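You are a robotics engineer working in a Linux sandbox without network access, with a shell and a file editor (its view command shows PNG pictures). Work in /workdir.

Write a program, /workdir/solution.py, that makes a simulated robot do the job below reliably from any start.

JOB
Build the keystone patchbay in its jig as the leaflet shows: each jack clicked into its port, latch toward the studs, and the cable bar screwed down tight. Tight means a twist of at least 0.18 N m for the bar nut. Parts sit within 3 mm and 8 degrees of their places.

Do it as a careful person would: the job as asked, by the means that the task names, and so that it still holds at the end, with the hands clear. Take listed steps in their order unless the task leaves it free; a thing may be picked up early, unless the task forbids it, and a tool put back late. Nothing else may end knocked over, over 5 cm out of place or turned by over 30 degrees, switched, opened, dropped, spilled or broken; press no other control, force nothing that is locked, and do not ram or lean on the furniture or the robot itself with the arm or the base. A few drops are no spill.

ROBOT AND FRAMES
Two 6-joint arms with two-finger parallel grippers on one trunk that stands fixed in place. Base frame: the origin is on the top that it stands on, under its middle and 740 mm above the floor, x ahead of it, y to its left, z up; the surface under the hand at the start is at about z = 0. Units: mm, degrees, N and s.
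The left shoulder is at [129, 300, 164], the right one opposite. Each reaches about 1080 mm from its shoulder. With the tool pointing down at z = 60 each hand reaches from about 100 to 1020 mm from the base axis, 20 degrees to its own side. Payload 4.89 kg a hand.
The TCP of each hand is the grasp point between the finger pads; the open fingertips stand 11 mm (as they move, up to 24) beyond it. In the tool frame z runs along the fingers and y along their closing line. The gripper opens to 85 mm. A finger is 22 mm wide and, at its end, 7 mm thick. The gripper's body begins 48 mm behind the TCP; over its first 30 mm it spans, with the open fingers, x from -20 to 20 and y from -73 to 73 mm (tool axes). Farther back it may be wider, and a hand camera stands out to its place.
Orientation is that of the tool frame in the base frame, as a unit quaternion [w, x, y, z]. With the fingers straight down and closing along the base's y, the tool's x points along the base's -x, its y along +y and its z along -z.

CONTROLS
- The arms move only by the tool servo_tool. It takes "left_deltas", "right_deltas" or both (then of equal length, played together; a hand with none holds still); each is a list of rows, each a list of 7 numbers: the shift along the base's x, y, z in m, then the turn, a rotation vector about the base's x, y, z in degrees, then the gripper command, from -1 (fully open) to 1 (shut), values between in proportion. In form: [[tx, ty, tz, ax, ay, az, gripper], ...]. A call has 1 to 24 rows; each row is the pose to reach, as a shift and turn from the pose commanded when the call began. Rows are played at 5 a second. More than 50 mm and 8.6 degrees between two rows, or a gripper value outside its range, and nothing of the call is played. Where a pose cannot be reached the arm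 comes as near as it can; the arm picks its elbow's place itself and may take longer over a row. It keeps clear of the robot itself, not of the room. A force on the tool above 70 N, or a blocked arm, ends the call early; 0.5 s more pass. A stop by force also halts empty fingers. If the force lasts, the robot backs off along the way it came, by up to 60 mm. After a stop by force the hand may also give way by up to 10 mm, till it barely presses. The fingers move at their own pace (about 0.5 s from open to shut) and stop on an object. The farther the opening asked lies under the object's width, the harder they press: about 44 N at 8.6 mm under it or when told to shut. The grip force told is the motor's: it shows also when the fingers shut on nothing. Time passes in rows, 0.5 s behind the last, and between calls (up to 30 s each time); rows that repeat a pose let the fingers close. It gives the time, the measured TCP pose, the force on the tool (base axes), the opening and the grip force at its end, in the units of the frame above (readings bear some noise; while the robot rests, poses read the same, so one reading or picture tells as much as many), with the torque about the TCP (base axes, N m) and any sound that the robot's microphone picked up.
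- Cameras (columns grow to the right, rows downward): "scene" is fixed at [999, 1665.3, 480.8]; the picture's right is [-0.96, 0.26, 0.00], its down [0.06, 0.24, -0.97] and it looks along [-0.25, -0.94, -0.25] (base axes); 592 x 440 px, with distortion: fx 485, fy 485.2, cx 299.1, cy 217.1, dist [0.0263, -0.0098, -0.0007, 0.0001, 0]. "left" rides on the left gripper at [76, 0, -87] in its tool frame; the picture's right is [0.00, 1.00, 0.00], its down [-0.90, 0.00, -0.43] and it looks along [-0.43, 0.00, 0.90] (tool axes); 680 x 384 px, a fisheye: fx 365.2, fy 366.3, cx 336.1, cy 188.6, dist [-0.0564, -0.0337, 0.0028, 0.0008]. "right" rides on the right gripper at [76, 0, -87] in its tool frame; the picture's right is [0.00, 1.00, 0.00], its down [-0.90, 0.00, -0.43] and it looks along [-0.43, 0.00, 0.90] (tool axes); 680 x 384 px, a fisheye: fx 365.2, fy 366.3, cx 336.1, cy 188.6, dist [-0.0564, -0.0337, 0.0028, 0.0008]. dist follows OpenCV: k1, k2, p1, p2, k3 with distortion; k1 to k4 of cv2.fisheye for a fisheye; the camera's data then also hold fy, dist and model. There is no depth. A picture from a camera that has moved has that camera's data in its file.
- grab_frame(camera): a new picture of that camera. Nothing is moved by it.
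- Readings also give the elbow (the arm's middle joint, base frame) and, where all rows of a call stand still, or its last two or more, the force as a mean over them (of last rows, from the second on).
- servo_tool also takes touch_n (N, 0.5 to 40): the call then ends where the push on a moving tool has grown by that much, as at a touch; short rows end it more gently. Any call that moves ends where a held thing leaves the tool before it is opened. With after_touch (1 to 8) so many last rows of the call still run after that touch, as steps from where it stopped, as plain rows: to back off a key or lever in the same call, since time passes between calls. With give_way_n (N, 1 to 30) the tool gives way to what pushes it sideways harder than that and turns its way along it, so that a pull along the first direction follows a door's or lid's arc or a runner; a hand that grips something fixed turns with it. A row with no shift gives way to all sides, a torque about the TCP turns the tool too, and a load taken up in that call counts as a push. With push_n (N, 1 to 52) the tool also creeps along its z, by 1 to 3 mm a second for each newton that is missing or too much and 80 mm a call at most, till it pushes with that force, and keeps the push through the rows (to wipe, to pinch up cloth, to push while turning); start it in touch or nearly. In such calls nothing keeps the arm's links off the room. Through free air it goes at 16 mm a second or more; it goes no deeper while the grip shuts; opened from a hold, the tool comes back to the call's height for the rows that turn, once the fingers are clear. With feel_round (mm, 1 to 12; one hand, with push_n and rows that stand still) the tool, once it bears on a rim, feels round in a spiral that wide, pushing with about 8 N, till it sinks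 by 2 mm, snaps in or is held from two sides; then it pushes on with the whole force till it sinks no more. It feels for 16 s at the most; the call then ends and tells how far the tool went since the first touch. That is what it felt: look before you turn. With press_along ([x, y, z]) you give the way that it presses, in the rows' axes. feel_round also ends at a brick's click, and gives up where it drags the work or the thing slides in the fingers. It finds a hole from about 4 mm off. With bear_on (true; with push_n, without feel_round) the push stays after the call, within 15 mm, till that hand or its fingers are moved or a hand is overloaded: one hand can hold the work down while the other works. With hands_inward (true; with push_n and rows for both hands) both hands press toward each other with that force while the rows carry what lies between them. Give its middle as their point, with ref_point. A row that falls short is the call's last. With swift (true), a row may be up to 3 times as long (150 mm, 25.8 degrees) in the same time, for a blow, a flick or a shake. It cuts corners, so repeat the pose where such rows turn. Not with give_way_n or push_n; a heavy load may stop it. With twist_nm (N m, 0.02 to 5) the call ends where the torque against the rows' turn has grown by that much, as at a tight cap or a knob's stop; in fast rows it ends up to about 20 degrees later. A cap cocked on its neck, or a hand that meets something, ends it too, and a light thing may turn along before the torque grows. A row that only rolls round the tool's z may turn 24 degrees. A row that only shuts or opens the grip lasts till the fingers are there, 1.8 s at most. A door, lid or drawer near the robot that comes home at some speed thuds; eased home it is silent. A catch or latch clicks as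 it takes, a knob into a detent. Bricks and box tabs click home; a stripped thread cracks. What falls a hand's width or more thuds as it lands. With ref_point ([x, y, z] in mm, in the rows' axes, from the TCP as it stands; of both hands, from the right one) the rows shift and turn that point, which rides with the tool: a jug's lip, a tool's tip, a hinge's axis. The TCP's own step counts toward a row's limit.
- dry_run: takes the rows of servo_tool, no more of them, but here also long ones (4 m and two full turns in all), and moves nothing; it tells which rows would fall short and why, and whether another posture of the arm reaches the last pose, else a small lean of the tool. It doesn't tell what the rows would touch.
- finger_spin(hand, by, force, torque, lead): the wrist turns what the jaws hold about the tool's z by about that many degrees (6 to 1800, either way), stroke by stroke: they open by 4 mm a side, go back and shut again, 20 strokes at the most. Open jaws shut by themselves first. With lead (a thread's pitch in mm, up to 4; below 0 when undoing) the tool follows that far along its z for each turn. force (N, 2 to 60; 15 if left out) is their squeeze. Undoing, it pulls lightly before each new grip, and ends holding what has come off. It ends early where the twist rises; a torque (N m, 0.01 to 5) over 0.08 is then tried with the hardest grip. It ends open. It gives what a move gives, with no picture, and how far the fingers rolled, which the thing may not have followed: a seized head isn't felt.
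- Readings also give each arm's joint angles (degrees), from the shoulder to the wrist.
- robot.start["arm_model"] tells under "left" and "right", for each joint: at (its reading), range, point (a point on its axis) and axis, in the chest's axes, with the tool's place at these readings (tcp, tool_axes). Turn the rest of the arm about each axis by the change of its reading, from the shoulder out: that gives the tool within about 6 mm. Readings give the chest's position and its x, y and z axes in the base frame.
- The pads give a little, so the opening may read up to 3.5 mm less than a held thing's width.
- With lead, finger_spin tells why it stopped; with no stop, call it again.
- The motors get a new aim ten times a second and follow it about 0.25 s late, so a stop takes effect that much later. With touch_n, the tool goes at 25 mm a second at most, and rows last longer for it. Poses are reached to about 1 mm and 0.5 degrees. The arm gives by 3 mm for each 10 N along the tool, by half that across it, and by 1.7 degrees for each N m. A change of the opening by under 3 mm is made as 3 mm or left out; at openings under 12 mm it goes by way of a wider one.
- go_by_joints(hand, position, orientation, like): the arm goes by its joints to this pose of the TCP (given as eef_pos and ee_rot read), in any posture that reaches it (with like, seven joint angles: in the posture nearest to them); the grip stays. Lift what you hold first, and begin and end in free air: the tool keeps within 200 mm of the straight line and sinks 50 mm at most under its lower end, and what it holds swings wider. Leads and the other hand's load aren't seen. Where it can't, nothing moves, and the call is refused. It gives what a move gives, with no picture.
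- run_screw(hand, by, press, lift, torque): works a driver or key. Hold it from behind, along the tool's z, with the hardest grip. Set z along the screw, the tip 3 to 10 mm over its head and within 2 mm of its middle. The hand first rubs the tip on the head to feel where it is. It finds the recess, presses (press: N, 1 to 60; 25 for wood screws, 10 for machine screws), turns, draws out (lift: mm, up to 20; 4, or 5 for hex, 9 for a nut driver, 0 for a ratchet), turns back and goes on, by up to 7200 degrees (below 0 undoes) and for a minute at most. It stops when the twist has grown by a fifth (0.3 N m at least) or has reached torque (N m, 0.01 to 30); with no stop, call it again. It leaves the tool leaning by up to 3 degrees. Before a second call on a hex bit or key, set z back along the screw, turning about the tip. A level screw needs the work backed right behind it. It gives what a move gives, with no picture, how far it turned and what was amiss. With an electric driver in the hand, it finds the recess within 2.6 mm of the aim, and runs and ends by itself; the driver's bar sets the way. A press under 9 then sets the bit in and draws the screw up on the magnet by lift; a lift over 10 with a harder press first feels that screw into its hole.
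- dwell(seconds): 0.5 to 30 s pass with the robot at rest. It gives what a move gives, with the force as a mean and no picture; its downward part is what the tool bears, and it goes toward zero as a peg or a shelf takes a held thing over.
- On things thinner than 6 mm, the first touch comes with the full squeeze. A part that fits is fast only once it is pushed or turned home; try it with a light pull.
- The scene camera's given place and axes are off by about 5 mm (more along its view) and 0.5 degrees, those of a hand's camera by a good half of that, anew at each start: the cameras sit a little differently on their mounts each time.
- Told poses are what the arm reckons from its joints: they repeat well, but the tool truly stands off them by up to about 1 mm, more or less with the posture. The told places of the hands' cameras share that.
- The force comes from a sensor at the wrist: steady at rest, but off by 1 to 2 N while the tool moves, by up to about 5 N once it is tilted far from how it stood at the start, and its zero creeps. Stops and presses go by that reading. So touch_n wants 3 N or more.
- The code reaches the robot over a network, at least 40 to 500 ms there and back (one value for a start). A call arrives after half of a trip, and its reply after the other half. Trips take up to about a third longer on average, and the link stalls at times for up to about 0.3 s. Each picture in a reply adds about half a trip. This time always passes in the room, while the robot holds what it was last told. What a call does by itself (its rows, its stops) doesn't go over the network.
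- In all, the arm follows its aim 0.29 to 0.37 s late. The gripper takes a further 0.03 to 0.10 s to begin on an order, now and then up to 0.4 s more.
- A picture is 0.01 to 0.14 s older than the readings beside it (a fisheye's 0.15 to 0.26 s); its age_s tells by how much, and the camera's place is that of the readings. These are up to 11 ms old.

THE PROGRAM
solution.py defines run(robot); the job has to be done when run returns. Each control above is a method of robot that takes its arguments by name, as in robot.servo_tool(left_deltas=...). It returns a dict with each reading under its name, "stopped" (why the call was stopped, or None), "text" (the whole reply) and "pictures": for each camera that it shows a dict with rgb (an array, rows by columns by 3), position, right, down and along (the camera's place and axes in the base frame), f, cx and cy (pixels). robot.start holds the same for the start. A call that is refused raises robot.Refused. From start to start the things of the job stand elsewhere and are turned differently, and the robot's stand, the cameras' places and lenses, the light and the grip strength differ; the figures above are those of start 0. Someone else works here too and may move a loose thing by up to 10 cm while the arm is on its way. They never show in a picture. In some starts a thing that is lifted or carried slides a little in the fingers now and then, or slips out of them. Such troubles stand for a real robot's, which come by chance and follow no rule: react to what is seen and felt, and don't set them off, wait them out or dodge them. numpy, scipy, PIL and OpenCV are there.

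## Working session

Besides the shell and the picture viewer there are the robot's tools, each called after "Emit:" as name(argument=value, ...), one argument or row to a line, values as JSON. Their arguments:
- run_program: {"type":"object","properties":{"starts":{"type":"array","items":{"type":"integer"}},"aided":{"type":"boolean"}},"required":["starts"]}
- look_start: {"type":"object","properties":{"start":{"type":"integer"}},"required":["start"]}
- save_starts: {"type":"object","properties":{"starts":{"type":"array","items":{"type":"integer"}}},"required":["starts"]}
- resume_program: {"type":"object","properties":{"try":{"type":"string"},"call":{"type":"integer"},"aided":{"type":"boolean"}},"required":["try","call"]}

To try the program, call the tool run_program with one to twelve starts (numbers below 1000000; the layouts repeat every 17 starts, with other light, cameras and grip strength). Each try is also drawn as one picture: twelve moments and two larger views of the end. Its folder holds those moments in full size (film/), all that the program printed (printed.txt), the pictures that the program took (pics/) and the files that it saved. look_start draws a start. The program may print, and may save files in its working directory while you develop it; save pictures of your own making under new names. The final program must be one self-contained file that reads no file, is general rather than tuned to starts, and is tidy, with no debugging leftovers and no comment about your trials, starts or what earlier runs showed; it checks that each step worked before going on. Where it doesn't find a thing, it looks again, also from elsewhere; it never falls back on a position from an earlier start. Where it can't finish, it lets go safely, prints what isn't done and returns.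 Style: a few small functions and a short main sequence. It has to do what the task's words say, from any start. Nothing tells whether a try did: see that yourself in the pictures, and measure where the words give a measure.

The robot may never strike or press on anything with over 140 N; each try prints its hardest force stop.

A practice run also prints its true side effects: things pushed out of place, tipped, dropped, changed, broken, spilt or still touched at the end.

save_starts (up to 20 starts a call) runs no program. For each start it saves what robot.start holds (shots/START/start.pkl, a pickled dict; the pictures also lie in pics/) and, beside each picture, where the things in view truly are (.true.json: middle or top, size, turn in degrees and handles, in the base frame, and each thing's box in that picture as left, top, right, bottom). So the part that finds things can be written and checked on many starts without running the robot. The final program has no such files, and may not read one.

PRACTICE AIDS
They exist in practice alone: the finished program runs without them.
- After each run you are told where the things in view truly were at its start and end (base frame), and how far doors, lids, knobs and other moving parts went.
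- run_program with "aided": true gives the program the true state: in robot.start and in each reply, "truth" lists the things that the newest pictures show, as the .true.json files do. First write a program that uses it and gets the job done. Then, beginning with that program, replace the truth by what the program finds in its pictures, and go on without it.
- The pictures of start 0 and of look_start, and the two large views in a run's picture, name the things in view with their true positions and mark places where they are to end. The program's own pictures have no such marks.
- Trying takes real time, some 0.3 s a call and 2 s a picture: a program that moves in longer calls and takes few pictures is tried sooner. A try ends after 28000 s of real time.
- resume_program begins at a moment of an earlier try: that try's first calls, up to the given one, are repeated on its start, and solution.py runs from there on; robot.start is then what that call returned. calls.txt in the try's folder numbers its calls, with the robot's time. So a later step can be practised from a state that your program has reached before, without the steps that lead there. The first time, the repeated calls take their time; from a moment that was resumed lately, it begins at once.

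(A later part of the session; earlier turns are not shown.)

```bash
cd /workdir && wc -l src/*.py && cat build.sh && cat src/d_arm.py
```

```text
   94 src/a_geometry.py
  117 src/b_models.py
  166 src/c_vision.py
  245 src/d_arm.py
  159 src/e_cell.py
   96 src/f_panel.py
  296 src/g_parts.py
  190 src/h_plan.py
  209 src/i_skills.py
   87 src/j_job.py
 1659 total
#!/bin/bash
# usage: build.sh [experiment file]  - concatenates the sources (and an experiment) into solution.py
cd /workdir; cat src/*.py $@ > solution.py; python3 -m py_compile solution.py


# ---------------------------------------------------------------- clearances

class Trouble(Exception):
    """A step did not go as planned."""


@functools.lru_cache(None)
def hand_balls(gap):
    """Balls (x, y, z, radius in the tool frame) that cover the fingers, the gripper and its camera."""
    tip, half = fingertip(gap), gap / 2
    knuckle, crank = np.array([half + 25, tip - 45]), np.array([57 + gap / 14, -62 - gap / 4])
    finger = [(x, half + 3.5, tip - 3, 3.5) for x in (-8, -3, 3, 8)]
    finger += [(x, half + 6.5, tip - back, 6.5) for x in (-5, 5) for back in (12, 20, 28, 36)]
    finger += [(x, *(knuckle + (crank - knuckle) * t), 9) for x in (-5, 5) for t in (0, 1 / 3, 2 / 3, 1)]
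    finger += [(x, y, z, 10) for x in (-10, 10) for y, z in ((half + 10, tip - 47), (half / 2 + 14, -55))]
    body = [(0, y, z, 22) for y in (-20, 20) for z in (-70, -88)] + [(0, 0, z, 42) for z in (-115, -138, -160)]
    camera = [(-42, 0, -92, 17), (-42, 0, -110, 17), (55, 0, -112, 14), (81, 0, -97, 22)]
    return np.vstack([finger, np.multiply(finger, (1, -1, 1, 1)), body, camera])


def placed(balls, pose):
    return np.c_[carry(pose, balls[:, :3]), balls[:, 3]]


def rod_balls(rods):
    """Balls that stand in for rods, each given as two ends and a radius."""
    a, b, radius = (np.array(column) for column in zip(*rods))
    counts = (np.linalg.norm(b - a, axis=1) / radius).astype(int) + 2
    along = np.concatenate([np.arange(count) / (count - 1) for count in counts])[:, None]
    return np.c_[a.repeat(counts, 0) + along * (b - a).repeat(counts, 0), radius.repeat(counts)]


def rod_distance(balls, rods):
    """The least gap between any ball and any rod."""
    a, b, radius = (np.array(column) for column in zip(*rods))
    offset, span = balls.T[:3, None] - a.T[..., None], (b - a).T[..., None]
    along = np.clip(sum(offset * span) / sum(span * span), 0, 1)
    return (np.sqrt(sum((offset - along * span) ** 2)) - radius[:, None] - balls[:, 3]).min()


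class Room:
    """Boxes to keep clear of, each given as a pose and two opposite corners."""

    def __init__(self, boxes):
        boxes = [(inverse(pose @ shift(*np.mean(corners, 0))), np.ptp(corners, axis=0) / 2)
                 for pose, corners in boxes]
        self.into, self.half = (np.array(column) for column in zip(*boxes))

    def clearance(self, balls):
        """The least gap between any ball and any box."""
        x, y, z = (np.abs(self.into[:, axis, :3] @ balls.T[:3] + self.into[:, axis, 3:]) - self.half[:, axis, None]
                   for axis in range(3))
        outside = np.sqrt(sum(np.maximum(beyond, 0) ** 2 for beyond in (x, y, z)))
        return (outside + np.minimum(np.maximum(np.maximum(x, y), z), 0) - balls[:, 3]).min()


# ---------------------------------------------------------------- arms

UPPER_ARM, FOREARM, WRIST_SIDE, WRIST_LINK, TOOL_LENGTH = 425, 392, 134, 100, 242
TRUNK = [(np.array([0, 0, 0]), np.array([0, 0, 90]), 55), (np.array([0, 0, 90]), np.array([-110, 0, 850]), 28)]
SELF_MARGIN, LINK_MARGIN = 28, 35


def line(start, goal, pace=40.0):
    """Poses on the straight way to a goal, at most pace mm apart."""
    step = step_between(start, goal)
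    count = int(max(np.linalg.norm(step[:3]) / pace, np.linalg.norm(step[3:]) / 7)) + 1
    return [nudged(start, step * (i + 1) / count) for i in range(count)]


def pointing(point, yaw, lean=0.0):
    """A tool pose at a point: fingers down, camera on the side opposite yaw, leaning to that side."""
    return shift(*point) @ turn(Z, yaw) @ turn(Y, 180 - lean)


class Arm:
    """One arm: its kinematics, its last readings and its moves."""

    def __init__(self, robot, name):
        self.robot, self.name, self.side = robot, name, 1 if name == "left" else -1
        model = robot.start["arm_model"][name]
        self.shoulder = np.add(robot.start["chest position"], model["point"][0])
        self.limits = np.delete(model["range"], 2, 0) + (2, -2)
        self.mount_error, self.wood = np.eye(4), None
        self.opening, self.part, self.grasp = 85.0, None, None
        self.read(robot.start)
        self.aim, self.tare = self.pose, self.force

    def read(self, reply):
        w, x, y, z = reply[self.name + "_ee_rot"]
        self.pose = frame(Rotation.from_quat([x, y, z, w]).as_matrix(), reply[self.name + "_eef_pos"])
        self.joints = np.delete(reply[self.name + "_joint angles"], 2)
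        self.gap = reply[self.name + "_finger_gap"]
        self.force = np.array(reply[self.name + "_wrist_force"], float)
        self.reply = reply

    def held(self):
        """The pose of the part in the hand."""
        return self.pose @ inverse(self.grasp)

    def balls(self, gap):
        """Balls in the tool frame that cover the hand and what it holds."""
        load = [placed(self.part.kind.balls(), inverse(self.grasp))] if self.part else []
        return np.vstack([hand_balls(round(gap)), *load])

    def solve(self, pose):
        """Joint angles for a tool pose, elbow up and wrist outward, or None."""
        along = pose[:3, 2]
        wrist = pose[:3, 3] - TOOL_LENGTH * along - self.shoulder
        radius = np.hypot(wrist[0], wrist[1])
        if radius < WRIST_SIDE + 5:
            return None
        swing = np.arctan2(wrist[1], wrist[0]) + self.side * np.arcsin(WRIST_SIDE / radius)
        out, left = np.array([np.cos(swing), np.sin(swing), 0]), np.array([-np.sin(swing), np.cos(swing), 0])
        link = unit(np.array([-along[2] * left[1], along[2] * left[0], along @ out]))
        reach, rise = (wrist - WRIST_LINK * link) @ np.array([out, Z]).T
        cosine = (reach ** 2 + rise ** 2 - UPPER_ARM ** 2 - FOREARM ** 2) / (2 * UPPER_ARM * FOREARM)
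        if abs(cosine) > 1:
            return None
        elbow = np.arccos(cosine)
        lift = np.arctan2(reach, rise) - np.arctan2(FOREARM * np.sin(elbow), UPPER_ARM + FOREARM * cosine)
        joints = np.degrees([-self.side * swing, lift, elbow, lift + elbow + np.arctan2(link[2], link @ out),
                             np.arccos(-self.side * along @ left),
                             np.arctan2(-self.side * link @ pose[:3, 1], -link @ pose[:3, 0])])
        fits = (joints > self.limits[:, 0]).all() and (joints < self.limits[:, 1]).all()
        return joints if fits and joints[2] > 15 and 20 < joints[4] < 160 else None

    def skeleton(self, joints):
        """The tool pose for these joint angles, and the links as rods (end, end, radius)."""
        swing, lift, elbow, pitch, yaw, roll = np.radians(joints)
        out = np.array([np.cos(swing), -self.side * np.sin(swing), 0])
        inward = self.side * np.array([out[1], -out[0], 0])
        bend = self.shoulder + UPPER_ARM * (np.sin(lift) * out + np.cos(lift) * Z)
        end = bend + FOREARM * (np.sin(lift + elbow) * out + np.cos(lift + elbow) * Z)
        dip = lift + elbow - pitch
        link, up = np.cos(dip) * out - np.sin(dip) * Z, np.sin(dip) * out + np.cos(dip) * Z
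        along = np.cos(yaw) * inward - np.sin(yaw) * up
        knuckle = end + WRIST_SIDE * inward
        wrist = knuckle + WRIST_LINK * link
        across = self.side * (np.sin(yaw) * inward + np.cos(yaw) * up)
        axes = [self.side * np.sin(roll) * across - np.cos(roll) * link,
                -self.side * np.sin(roll) * link - np.cos(roll) * across, along]
        rods = [(self.shoulder * (1, 1, 0), self.shoulder + 8 * Z, 77),
                (self.shoulder + 38 * inward, self.shoulder + 158 * inward, 56),
                (self.shoulder + 138 * inward, bend + 138 * inward, 50),
                (bend + 27 * inward, bend + 147 * inward, 57),
                (bend + 7 * inward, end + 7 * inward, 36),
                (end - 13 * inward, knuckle, 44),
                (knuckle - 10 * link, wrist + 10 * link, 44),
                (wrist - 20 * along, wrist + 80 * along, 44)]
        return frame(np.array(axes).T, wrist + TOOL_LENGTH * along), rods

    def clearances(self, joints, hand, room, other):
        """How far the arm with these hand balls stays from the robot (the other arm as rods) and from the room."""
        pose, rods = self.skeleton(joints)
        hand, wrist = placed(hand, pose), rod_balls(rods[5:])
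        whole = np.vstack([hand, wrist, rod_balls(rods[2:5])])
        robot = min(rod_distance(hand, rods[:5]), rod_distance(wrist, rods[:3]), rod_distance(whole, other))
        robot = min(robot - SELF_MARGIN, rod_distance(whole, TRUNK))
        whole[len(hand):, 3] += LINK_MARGIN
        return np.array([robot, room.clearance(whole)])

    def swing(self, start, goal):
        """Joint angles on the way from start to goal, close enough together to be rows."""
        count = 1
        while True:
            path = np.linspace(start, goal, count + 1)
            poses = [self.skeleton(joints)[0] for joints in path]
            excess = max(np.max(np.divide(apart(a, b), (42, 7.2))) for a, b in zip(poses, poses[1:]))
            if excess <= 1:
                return list(path[1:])
            count = int(count * excess) + 1

    def rows(self, poses):
        """The rows for these poses; their turns grow steadily, also past half a turn."""
        rows, last = [], np.zeros(3)
        for pose in poses:
            step = step_between(self.aim, pose)
            other_way = step[3:] * (1 - 360 / max(np.linalg.norm(step[3:]), 1e-6))
            last = min(step[3:], other_way, key=lambda spin: np.linalg.norm(spin - last))
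            rows.append([*(step[:3] / 1000), *last, 1 - self.opening / 42.5])
        return rows

    def rehearse(self, poses):
        """Whether the robot finds all of these poses in reach, one after the other."""
        rows = self.rows(poses)
        picks = np.linspace(0, len(rows) - 1, min(len(rows), 24)).round().astype(int)
        try:
            return "fall short" not in self.robot.dry_run(**{self.name + "_deltas": [rows[i] for i in picks]})["text"]
        except self.robot.Refused:
            return False

    def servo(self, poses, opening=None, **options):
        """One call through these tool poses; the reason if it was stopped."""
        self.opening = self.opening if opening is None else opening
        self.read(self.robot.servo_tool(**{self.name + "_deltas": self.rows(poses)}, **options))
        astray = self.reply["stopped"] or "push_n" in options or apart(self.pose, poses[-1])[0] > 15
        self.aim = self.pose if astray else poses[-1]
        return self.reply["stopped"]

    def follow(self, poses, opening=None):
        """Run through tool poses in free air."""
        for first in range(0, len(poses), 22):
            stretch = poses[first:first + 22]
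            stopped = self.servo(stretch + stretch[-1:], opening)
            error = step_between(stretch[-1], self.pose)
            self.aim = nudged(stretch[-1], error * (0.25 if np.abs(error).max() < 1.5 else 1))
            if stopped or np.abs(error).max() > 5:
                raise Trouble(f"the {self.name} arm did not get through: {stopped or 'it fell short'}")
        self.tare = self.force

    def move(self, goal, opening=None, pace=40.0):
        self.follow(line(self.aim, goal, pace), opening)

    def lower(self, goal, touch, slow=5.0, beyond=3.0, pace=1.3):
        """Go down to a pose, the last mm slowly, until the hand touches; how far above the pose it ends."""
        near = shift(z=slow) @ goal
        path = line(self.aim, near, 15) if self.aim[2, 3] > near[2, 3] + 2 else []
        path += line(path[-1] if path else self.aim, shift(z=-beyond) @ goal, pace)
        stopped = self.servo(path, touch_n=touch)
        if stopped and "as was asked" not in stopped:
            raise Trouble(f"the {self.name} arm was {stopped}")
        return self.pose[2, 3] - goal[2, 3]

    def push(self, newtons, sideways=(), **options):
        """Push down with a force, also through some shifts across the tool, then ease off; what the robot told."""
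        self.servo([self.aim] * 6 + [self.aim @ shift(*step) for step in sideways], push_n=newtons, **options)
        told = self.reply["text"]
        for _ in range(5):
            if self.force[2] - self.tare[2] > 3:
                self.servo([shift(z=0.27 * (self.force[2] - self.tare[2])) @ self.aim] * 4)
        self.aim = self.pose
        return told

    def grip(self, opening):
        self.servo([self.aim] * 3, opening)

    def rise(self, height):
        """Go straight up from where the hand has been in touch with things."""
        stopped = self.servo(line(self.aim, shift(z=height) @ self.aim, 20) + [shift(z=height) @ self.aim])
        self.aim, self.tare = self.pose, self.force
        if stopped:
            raise Trouble(f"the {self.name} arm was {stopped}")
```

```bash
cd /workdir && cat src/i_skills.py src/j_job.py
```

```text
# ---------------------------------------------------------------- handling

PANEL_PLAY = 1.5, 1.5, 1e-3, 1e-3, 1e-3, 0.3
IN_THE_FINGERS = 3, 3, 1e-3, 1e-3, 1e-3, 1
UP_AND_DOWN = 0.1, 0.1, 5, 1e-3, 1e-3, 1e-3
PITCH, MOST_STROKES, TIGHT = 1.0, 26, 0.35
JACK_CAP = np.array([0, 0, 31.3]) - JACK.middle
ROCKING = [(4 * np.sin(angle), 1.5 * np.sin(2 * angle)) for angle in np.linspace(0, 2 * np.pi, 18)]


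def check_grip(arm):
    if abs(arm.gap + 1 - arm.part.kind.width(arm.grasp)) > 3.5:
        raise Trouble(f"the {arm.part} is not in the fingers as it should be")


def seen_at(cell, part, pose, shot, give, axes=np.eye(3)):
    """The pose near a given one at which a shot shows a part, as far as it may give along these axes."""
    for scale in (1, 2.4):
        patches = part_patches(cell, part, pose, [shot], scale)
        pose, _ = refine(part.kind.shape, pose, patches, holding(give, axes) + part.kind.sameness(pose))
    return pose


def seen_panel(cell, shot, extra=()):
    """How the panel stands off its usual place, as seen from close by."""
    scene = [(part.kind.shape, part.pose) for part in cell.parts if part.fitted] + list(extra)
    panel, _ = refine(PANEL, cell.panel, panel_patches(cell, shot, 1.6, scene), holding(PANEL_PLAY))
    return panel @ inverse(cell.panel)


def approach(cell, move):
    """Bring the open hand over a part, and make sure of the way onward."""
    part, arm = move.part, move.arm
    hover, *then = visits(part.kind, move.start @ move.grasp, False)
    with cell.trying(arm, then[0]):
        cell.go(arm, hover, move.opening, then)
    hover, *then = visits(part.kind, move.end @ move.grasp, move.final)
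    with cell.trying(arm, then[0]):
        cell.way(arm, arm.solve(hover), part.kind.width(move.grasp), then)


def reach_for(cell, part, seat):
    """Get a hand ready for the best next move that the robot can carry out."""
    for _ in range(12):
        move = next_move(cell, part, seat)
        with contextlib.suppress(Trouble):
            approach(cell, move)
            return move
    raise Trouble(f"no hand gets to the {part}")


def last_look(cell, move):
    """See from the waiting hand just where the part is now."""
    part = move.part
    part.pose = seen_at(cell, part, move.start, cell.shoot(move.arm), ON_THE_FLAT)
    distance, angle = apart(part.pose, move.start)
    if distance > 4 or angle > 8:
        cell.shunned.append((move.arm, move.start @ move.grasp))
        part.examined = False
        raise Trouble(f"the {part} is no longer where it was")


def take(cell, move):
    """Grip a part, and see how it sits in the fingers."""
    part, arm, tool = move.part, move.arm, move.part.pose @ move.grasp
    with cell.trying(arm, tool):
        arm.move(shift(z=38) @ tool)
        if arm.lower(tool, touch=6, slow=6, beyond=0) > 2.5:
            raise Trouble(f"the fingers met something on their way to the {part}")
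        arm.grip(0)
        arm.part, arm.grasp = part, move.grasp
        cell.parts.remove(part)
        check_grip(arm)
    pose = shift(z=part.pose[2, 3] - arm.held()[2, 3]) @ arm.held()
    if move.final:
        pose = seen_at(cell, part, pose, cell.shoot(arm), IN_THE_FINGERS, arm.pose[:3, :3])
    arm.grasp = inverse(pose) @ arm.pose


def let_go(cell, arm, slack=SLACK):
    """Open the fingers and draw the hand up. What it held is noted as the first thing to look for."""
    if arm.part:
        part, pose, arm.part = arm.part, arm.held(), None
        part.pose = pose if arm.gap > 5 else part.kind.lowered(pose, ground_level(cell, pose[:3, 3]))
        part.score, part.examined = np.inf, False
        cell.parts.append(part)
    arm.grip(min(max(arm.opening, arm.gap + slack - 2), 85))
    arm.rise(HOVER)


def carry_over(cell, arm, place):
    """Lift the part in the hand and take it to above a place."""
    arm.rise(HOVER)
    cell.go(arm, shift(z=HOVER) @ place @ arm.grasp)


def set_down(cell, arm, place, slack=SLACK):
    carry_over(cell, arm, place)
    with cell.trying(arm, place @ arm.grasp):
        arm.move(shift(z=22) @ place @ arm.grasp)
        arm.lower(place @ arm.grasp, touch=4, beyond=5)
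    let_go(cell, arm, slack)


def line_up(cell, arm, seat, place):
    """Carry the part over its seat and line it up by a picture from there; the pose that it is to have."""
    if engaged(cell, seat, arm.held()):
        return shift(z=place[2, 3] - arm.held()[2, 3]) @ arm.held()
    carry_over(cell, arm, place)
    check_grip(arm)
    shot = cell.shoot(arm)
    slide = apart(arm.held(), seen_at(cell, arm.part, arm.held(), shot, IN_THE_FINGERS, arm.pose[:3, :3]))
    if slide[0] > 1.3 or slide[1] > 3:
        raise Trouble(f"the {arm.part} has slid in the fingers")
    place = seen_panel(cell, shot, [(seat.kind.shape, arm.held())]) @ place
    for rise in (10, 4):
        arm.move(shift(z=seat.entry + rise) @ place @ arm.grasp, pace=20)
    return place


def feel_for_hole(arm, tool, newtons):
    """Feel round under a push; what the robot told. The tool pose is moved to a hole found, else the hand back to it."""
    told = arm.push(newtons, feel_round=3)
    if "it sank" in told or "snap" in told:
        tool[:2, 3] = arm.pose[:2, 3]
    else:
        arm.servo([shift(z=arm.pose[2, 3] - tool[2, 3]) @ tool] * 3)
    return told


def press_home(cell, arm, seat):
    """Let go of a jack that has stuck in its port, and rock it in with the shut fingertips on its cap."""
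    tool = pointing(carry(cell.panel @ seat.pose, JACK_CAP) + fingertip(0) * Z, heading(-arm.pose[:, 0]))
    let_go(cell, arm)
    arm.move(shift(z=22) @ tool, 0)
    for newtons in (20, 35, 50):
        arm.lower(tool, touch=5, slow=10)
        if "snap" in arm.push(newtons, ROCKING):
            return
    if arm.pose[2, 3] - tool[2, 3] > 1.2:
        raise Trouble("the jack did not snap in")


def click_in(cell, arm, seat, place):
    """Push a jack into its port until it snaps, harder each time, and feel for the port if it stays on the rim."""
    tool = place @ arm.grasp
    if arm.pose[2, 3] - tool[2, 3] > seat.entry:
        arm.lower(shift(z=seat.entry) @ tool, touch=5, beyond=5)
    for newtons in (22, 38):
        height = arm.lower(shift(z=-OVERTRAVEL) @ tool, touch=newtons, slow=30, beyond=0, pace=2) - OVERTRAVEL
        if "snap" in arm.reply["text"] or height > 3 and "snap" in feel_for_hole(arm, tool, newtons + 12):
            return
        if arm.pose[2, 3] - tool[2, 3] > seat.entry - 1:
            raise Trouble("the jack did not find its port")
    press_home(cell, arm, seat)


def slide_on(cell, arm, seat, place):
    """Lower a part over its studs, and feel for them if it lands on their tips."""
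    tool = place @ arm.grasp
    for _ in range(3):
        if arm.pose[2, 3] - tool[2, 3] > seat.entry - 4:
            arm.lower(shift(z=seat.entry) @ tool, touch=7, beyond=7)
        if arm.pose[2, 3] - tool[2, 3] < seat.entry - 4 and arm.lower(tool, touch=10) < 2.5:
            return check_grip(arm)
        feel_for_hole(arm, tool, 10)
    raise Trouble(f"the {arm.part} did not go down over the stud")


def screw_down(cell, arm, seat, place):
    """Start a nut on its stud, run it down stroke by stroke and tighten it."""
    def rolled(roll, lift=0.0):
        return nudged(place, np.array([0, 0, height + lift, 0, 0, -roll])) @ arm.grasp

    height, rolls = arm.held()[2, 3] - place[2, 3], np.linspace(-STROKE, STROKE, 7)
    width, started = NUT.width(arm.grasp), engaged(cell, seat, arm.held())
    if not started:
        arm.follow([rolled(roll) for roll in np.linspace(0, -STROKE, 10)])
        height += arm.lower(rolled(-STROKE, -6), touch=4) - 7.5
    for stroke in range(MOST_STROKES):
        if stroke or started:
            arm.servo([arm.aim] * 2 + [rolled(roll) for roll in rolls[5 if stroke else 2::-1]], width + 10)
            arm.servo([arm.aim] * 2, width - 5)
            check_grip(arm)
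        if arm.servo([rolled(roll, -(roll + STROKE) / 360 * PITCH) for roll in rolls[1:]], twist_nm=0.2):
            break
        height -= 2 * STROKE / 360 * PITCH
    check_grip(arm)
    if height > 3.5:
        raise Trouble("the nut binds on its thread")
    for _ in range(3):
        arm.read(cell.robot.finger_spin(hand=arm.name, by=180, force=20, torque=TIGHT, lead=PITCH))
        arm.aim, arm.opening = arm.pose, arm.gap
        if "rose to the torque" in arm.reply["text"]:
            return
    raise Trouble("the nut did not come tight")


def check_seated(cell, arm, part, place):
    """Look from above whether a part that was felt to go home is seen to stand too high after all."""
    shot, part.pose = cell.shoot(arm), place
    expected = seen_panel(cell, shot, [(part.kind.shape, place)]) @ place
    patches = part_patches(cell, part, expected, [shot], 2)
    seen, _ = min((refine(part.kind.shape, shift(z=height) @ expected, patches, holding(UP_AND_DOWN))
                   for height in (0, 3, 6)), key=lambda fit: fit[1])
    if seen[2, 3] - expected[2, 3] > 3.5 and Search(cell, part, [shot], 2).match(seen)[2] > LEAST_SHARE:
        raise Trouble(f"the {part} stands too high in its seat")


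# ---------------------------------------------------------------- the job

def seats():
    """The leaflet's steps in their order. A seat's entry is how far above it the part first engages."""
    for colour, port in (("blue", 1), ("blue", 2), ("orange", 3), ("orange", 7), ("green", 4), ("green", 8),
                         ("red", 6), ("white", 5)):
        pose = shift(*PORTS[port], BOARD_TOP + 0.7) @ shift(*JACK.middle)
        yield Seat(f"the {colour} jack in port {port}", JACK, colour, pose, 8.2, click_in)
    for number, stud in enumerate(STUDS, 1):
        yield Seat(f"the spacer on stud {number}", SPACER, "steel", shift(*stud, 34), STUD_TOP - 17, slide_on)
    yield Seat("the cable bar on the spacers", BAR, "white", shift(0, STUDS[0][1], 53.5), STUD_TOP - 51, slide_on)
    for number, stud in enumerate(STUDS, 1):
        yield Seat(f"the nut on stud {number}", NUT, "yellow", shift(*stud, 63.5), 8, screw_down)


def fit(cell, move, seat):
    """Fit the part in the hand to its seat. Look at it after that, unless it was found there or has snapped in."""
    certain = seat.kind is JACK or engaged(cell, seat, move.start)
    seat.fit(cell, move.arm, seat, line_up(cell, move.arm, seat, move.end))
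    let_go(cell, move.arm)
    if not certain:
        check_seated(cell, move.arm, move.part, move.end)
    move.part.pose, move.part.fitted, move.part.examined = move.end, True, True


def recover(cell, move, seat):
    """After a trouble: put back what the hand has lifted, unless that has entered its seat, and get the hand clear."""
    arm = move.arm
    gripping = arm.part and arm.gap > max(arm.opening, 5)
    with contextlib.suppress(Trouble):
        if gripping and apart(arm.held(), move.start)[0] > 10 and not engaged(cell, seat, arm.held()):
            return set_down(cell, arm, move.start, move.opening - arm.gap)
    with contextlib.suppress(Trouble):
        if arm.part or arm.pose[2, 3] < 90:
            let_go(cell, arm, move.opening - move.part.kind.width(move.grasp))


def advance(cell, seat):
    """Make one move toward filling a seat; whether it is then filled."""
    move = reach_for(cell, locate(cell, seat), seat)
    try:
        last_look(cell, move)
        take(cell, move)
        if move.final:
            fit(cell, move, seat)
        else:
            set_down(cell, move.arm, move.end)
    except Trouble:
        recover(cell, move, seat)
        raise
    return move.final


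def install(cell, seat):
    """Fill a seat, with new tries after troubles; whether that worked."""
    troubles = 0
    for _ in range(30):
        try:
            if advance(cell, seat):
                return True
        except Trouble as trouble:
            print(f"Trouble with {seat.name}: {trouble}.")
            troubles += 1
            if troubles > 9:
                break
    return False


def build(cell, to_do):
    while to_do and install(cell, to_do[0]):
        print(f"Done: {to_do.pop(0).name}.")
    cell.park(cell.arms[0])


def run(robot):
    cell, to_do = Cell(robot), list(seats())
    try:
        get_bearings(cell)
        cell.parts.append(Part(BAR, "white", cell.panel @ shift(0, 130, REST_TOP + BAR.half[2])))
        survey(cell)
        build(cell, to_do)
    except Trouble as trouble:
        print(f"Trouble: {trouble}.")
    if to_do:
        print("Not done: " + ", ".join(seat.name for seat in to_do) + ".")
```

```bash
cd /workdir && cat src/a_geometry.py src/b_models.py
```

```text
import collections
import contextlib
import functools
import itertools

import cv2
import numpy as np
from scipy import linalg, ndimage
from scipy.sparse import csgraph
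from scipy.spatial.transform import Rotation

X, Y, Z = np.eye(3)


# ---------------------------------------------------------------- frames

def unit(v):
    return v / np.linalg.norm(v, axis=-1, keepdims=True)


def frame(axes=np.eye(3), origin=(0, 0, 0)):
    pose = np.eye(4)
    pose[:3, :3], pose[:3, 3] = axes, origin
    return pose


def shift(x=0.0, y=0.0, z=0.0):
    return frame(origin=(x, y, z))


def turn(axis, degrees=1.0):
    return frame(cv2.Rodrigues(np.radians(np.asarray(axis, float) * degrees))[0])


def inverse(pose):
    return frame(pose[:3, :3].T, -pose[:3, :3].T @ pose[:3, 3])


def carry(pose, points):
    return np.asarray(points) @ pose[:3, :3].T + pose[:3, 3]


def nudged(pose, step):
    """The pose after a shift (mm) and a turn about its own origin (degrees), both in base axes."""
    return frame(turn(step[3:])[:3, :3] @ pose[:3, :3], pose[:3, 3] + step[:3])


def step_between(start, goal):
    spin = Rotation.from_matrix(goal[:3, :3] @ start[:3, :3].T).as_rotvec(degrees=True)
    return np.r_[goal[:3, 3] - start[:3, 3], spin]


def apart(a, b):
    """Distance (mm) and angle (degrees) between two poses."""
    step = step_between(a, b)
    return np.linalg.norm(step[:3]), np.linalg.norm(step[3:])


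def heading(v):
    return np.degrees(np.arctan2(v[1], v[0]))


# ---------------------------------------------------------------- shapes

BODY, CAP, DARK, OTHER = range(4)


class Piece:
    """A convex solid between two polygons."""

    def __init__(self, bottom, top, paint=OTHER):
        self.corners, self.paint = np.vstack([bottom, top]), paint
        self.middle = self.corners.mean(0)
        self.radius = np.linalg.norm(self.corners - self.middle, axis=1).max()
        normals = np.vstack([np.cross(np.roll(bottom, -1, 0) - bottom, top - bottom),
                             [np.cross(ring[1] - ring[0], ring[2] - ring[0]) for ring in (bottom, top)]])
        anchors = np.vstack([bottom, bottom[0], top[0]])
        self.normals = unit(normals * np.sign((normals * (anchors - self.middle)).sum(1))[:, None])
        self.offsets = (self.normals * anchors).sum(1)


def oblong(x0, x1, y0, y1, z):
    return np.array([[x0, y0, z], [x1, y0, z], [x1, y1, z], [x0, y1, z]], float)


def box(x0, x1, y0, y1, z0, z1, paint=OTHER):
    return Piece(oblong(x0, x1, y0, y1, z0), oblong(x0, x1, y0, y1, z1), paint)


def drum(radius, z0, z1, paint=OTHER, x=0.0, y=0.0, sides=12):
    angles = np.arange(sides) * 2 * np.pi / sides
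    reach = radius * 2 / (1 + np.cos(np.pi / sides))
    ring = np.c_[x + reach * np.cos(angles), y + reach * np.sin(angles), np.zeros(sides)]
    return Piece(ring + z0 * Z, ring + z1 * Z, paint)


# ---------------------------------------------------------------- the hand and the kit

CAMERA_MOUNT = frame([[0, -0.9028, -0.4300], [1, 0, 0], [0, -0.4300, 0.9028]], (76.3, 0, -86.9))
LENS_BLUR = 1.2
MISFIT_SCALE = 14.0
ANY_WAY = [22 * unit(np.array(way)) for way in itertools.product((-1, 0, 1), repeat=2) if any(way)]


def fingertip(gap):
    """How far the fingertips stand beyond the TCP at this opening."""
    return 24.2 - 57 * (1 - np.sqrt(1 - (gap / 114 - 0.096) ** 2))


def finger_shape(gap):
    tip, half = fingertip(gap), gap / 2
    return [box(-11, 11, *sorted(side * np.array([half, half + thick])), tip - 45, tip - back)
            for side in (-1, 1) for thick, back in ((7, 0), (13, 7))]


class Kind:
    """A kind of part about the middle of its bounding box: how it can rest, be gripped and be turned into itself."""

    def __init__(self, name, shape, rests, grips, depths, offsets=(0,), safe_rests=1, twins=(np.eye(4),),
                 tilts=ANY_WAY, corner_grips=()):
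        corners = np.vstack([piece.corners for piece in shape])
        self.name, self.rests, self.safe_rests, self.twins, self.tilts = name, rests, safe_rests, twins, tilts
        self.middle, self.half = (corners.max(0) + corners.min(0)) / 2, np.ptp(corners, axis=0) / 2
        self.shape = [Piece(*np.split(piece.corners - self.middle, 2), piece.paint) for piece in shape]
        self.corners = corners - self.middle
        self.grasps = self.grasps_about(grips, depths, offsets)
        self.spare_grasps = self.grasps_about([*grips, turn(X, 90)], (3.5, 0, -3), (0, -7, 7, -12, 12))
        self.spare_grasps += [(grasp, cost + 15) for grasp, cost in self.grasps_about(corner_grips, (3.5, 0), [0])]

    def grasps_about(self, grips, depths, offsets):
        """Tool poses in the part's frame, each with a cost: from all round some closing lines, deep and shallow."""
        return [(grip @ turn(Y, angle) @ turn(Z, flip) @ shift(offset, 0, depth - fingertip(self.width(grip))),
                 2 * order + depths[0] - depth + abs(offset)) for order, grip in enumerate(grips)
                for angle in range(0, 360, 15) for flip in (0, 180) for depth in depths for offset in offsets]

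    def width(self, grasp):
        return 2 * np.abs(grasp[:3, 1]) @ self.half

    def balls(self):
        """A row of balls that covers it."""
        radius = np.hypot(*np.sort(self.half)[:2])
        end = np.eye(3)[self.half.argmax()] * (self.half.max() - 0.4 * radius)
        return rod_balls([(-end, end, radius)])

    def lowered(self, pose, level):
        """The pose raised or lowered until the part touches this level."""
        return shift(z=level - carry(pose, self.corners)[:, 2].min()) @ pose

    def resting(self, rest, ground, step):
        """Its poses on a point of the ground, resting in one way and turned in steps of so many degrees."""
        yaws = [0] if self.round(rest) else range(0, 360, step)
        return [self.lowered(shift(*ground) @ turn(Z, yaw) @ rest, ground[2]) for yaw in yaws]

    def tilted(self, pose):
        """Poses that it may take instead of a flat one if it leans on something."""
        return [nudged(pose, np.r_[0, 0, 0, carry(turn(Z, heading(pose[:, 0])), (*tilt, 0))]) for tilt in self.tilts]

    def round(self, pose):
        """Whether it looks the same at any yaw in this pose."""
        return len(self.twins) > 4 and abs(pose[2, 2]) > 0.9

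    def sameness(self, pose):
        """A stiffness against the turn that makes no difference to a round part."""
        axis = np.r_[0, 0, 0, pose[:3, 2]]
        return 1e6 * (len(self.twins) > 4) * np.outer(axis, axis)


def twins(step, flips=(0, 180)):
    return [turn(Z, yaw) @ turn(X, flip) for flip in flips for yaw in range(0, 360, step)]


# A jack's z runs from its nose to its cap, and its y points to the latch.
JACK = Kind("jack", [
    Piece(oblong(-5.7, 5.7, -6.5, 6.5, 0), oblong(-7.2, 7.2, -8.05, 8.05, 1.7), BODY),
    box(-7.2, 7.2, -8.05, 8.05, 1.7, 9.3, BODY), box(-8.1, 8.1, -9.65, 9.65, 9.3, 26.1, BODY),
    box(-4.3, 4.3, 10.2, 13, 10.9, 26.1, BODY), box(-4.3, 4.3, 10.2, 14.9, 26.1, 28.5, BODY),
    box(-6.85, 6.85, -8, 8, 26.1, 31.2, CAP), box(-2.35, 2.35, -7.5, 7.5, 31, 31.3, BODY),
    box(-6, 6, -4.5, 4.5, -0.05, 0.1, DARK),
    *(box(x - 1.35, x + 1.35, y - 0.85, y + 0.85, 31, 31.3) for x in (-5.2, 5.2) for y in (-5.3, -1.8, 1.8, 5.3))],
    rests=[np.eye(4), turn(Y, 90), turn(Y, -90), turn(X, 90), turn(X, -83), turn(X, 180)],
    grips=[shift(z=2.9), shift(0, -2.6, 2.4) @ turn(Z, 90), shift(y=-2.6) @ turn(X, 90)], depths=(3.5, 0.5, -2.5),
    safe_rests=3, corner_grips=[turn(axis, angle) @ grip for angle in (40, -40)
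                                for axis, grip in ((X, np.eye(4)), (Y, turn(Z, 90)), (Z, np.eye(4)))])
SPACER = Kind("spacer", [drum(7, 0.1, 33.9, BODY, sides=16), drum(6.9, 0, 34, CAP, sides=16), drum(3.2, -0.1, 34.1, DARK)],
              rests=[np.eye(4), turn(Y, 90)], grips=[np.eye(4)], depths=(0, -4), twins=twins(30))
NUT = Kind("nut", [drum(13, 6, 15, BODY, sides=20), drum(7.6, 0, 6, sides=16), drum(3.1, -0.1, 15.1, DARK)],
           rests=[np.eye(4), turn(Y, 90), turn(Y, 47.5), turn(Y, 180)], grips=[shift(z=3)], depths=(6.5, 3, 0),
           offsets=(0, -8, 8), safe_rests=2, twins=twins(30, [0]))
BAR = Kind("bar", [box(-120, 120, -9, 9, 0, 5, CAP), *(drum(3.2, -0.1, 5.1, DARK, x) for x in (-108, 108)),
                   *(drum(2, -0.1, 5.1, DARK, x, sides=8) for x in range(-84, 85, 24))],
           rests=[np.eye(4)], grips=[shift(x) for x in (0, -40, 40)], depths=(6.5, 0.5), twins=twins(180),
           tilts=list(itertools.product(range(-60, 61, 30), range(-12, 13, 3))))

# The panel's frame lies on the table under its middle: x from port 1 to port 8, y toward the studs.
BOARD_TOP, PANEL_TOP, REST_TOP, STUD_TOP = 8.0, 16.2, 20.0, 62.3
PORTS = {number: np.array([24.0 * number - 108, -4.8]) for number in range(1, 9)}
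STUDS = [np.array([x, 13.9]) for x in (-108.0, 108.0)]


def panel_shape():
    webs = np.r_[-127, [x + side for x, _ in PORTS.values() for side in (-7.6, 7.6)], 127].reshape(-1, 2)
    plates = [(-127, 127, -26.9, -13.2), (-127, 127, 3.6, 26.9)] + [(*web, -13.2, 3.6) for web in webs]
    corners = [(*sorted(np.multiply(xs, a)), *sorted(np.multiply(ys, b))) for a in (-1, 1) for b in (-1, 1)
               for xs, ys in (((109.5, 127.9), (27.8, 33.2)), ((127.9, 133.3), (13.7, 33.2)))]
    return ([box(*plate, BOARD_TOP, PANEL_TOP) for plate in plates]
            + [box(*corner, BOARD_TOP, 14.3) for corner in corners]
            + [drum(2.7, PANEL_TOP, STUD_TOP, OTHER, *stud, 6) for stud in STUDS]
            + [box(-121, -102.6, -24.2, -11.7, 15, PANEL_TOP + 0.2)])


PANEL = panel_shape()
```

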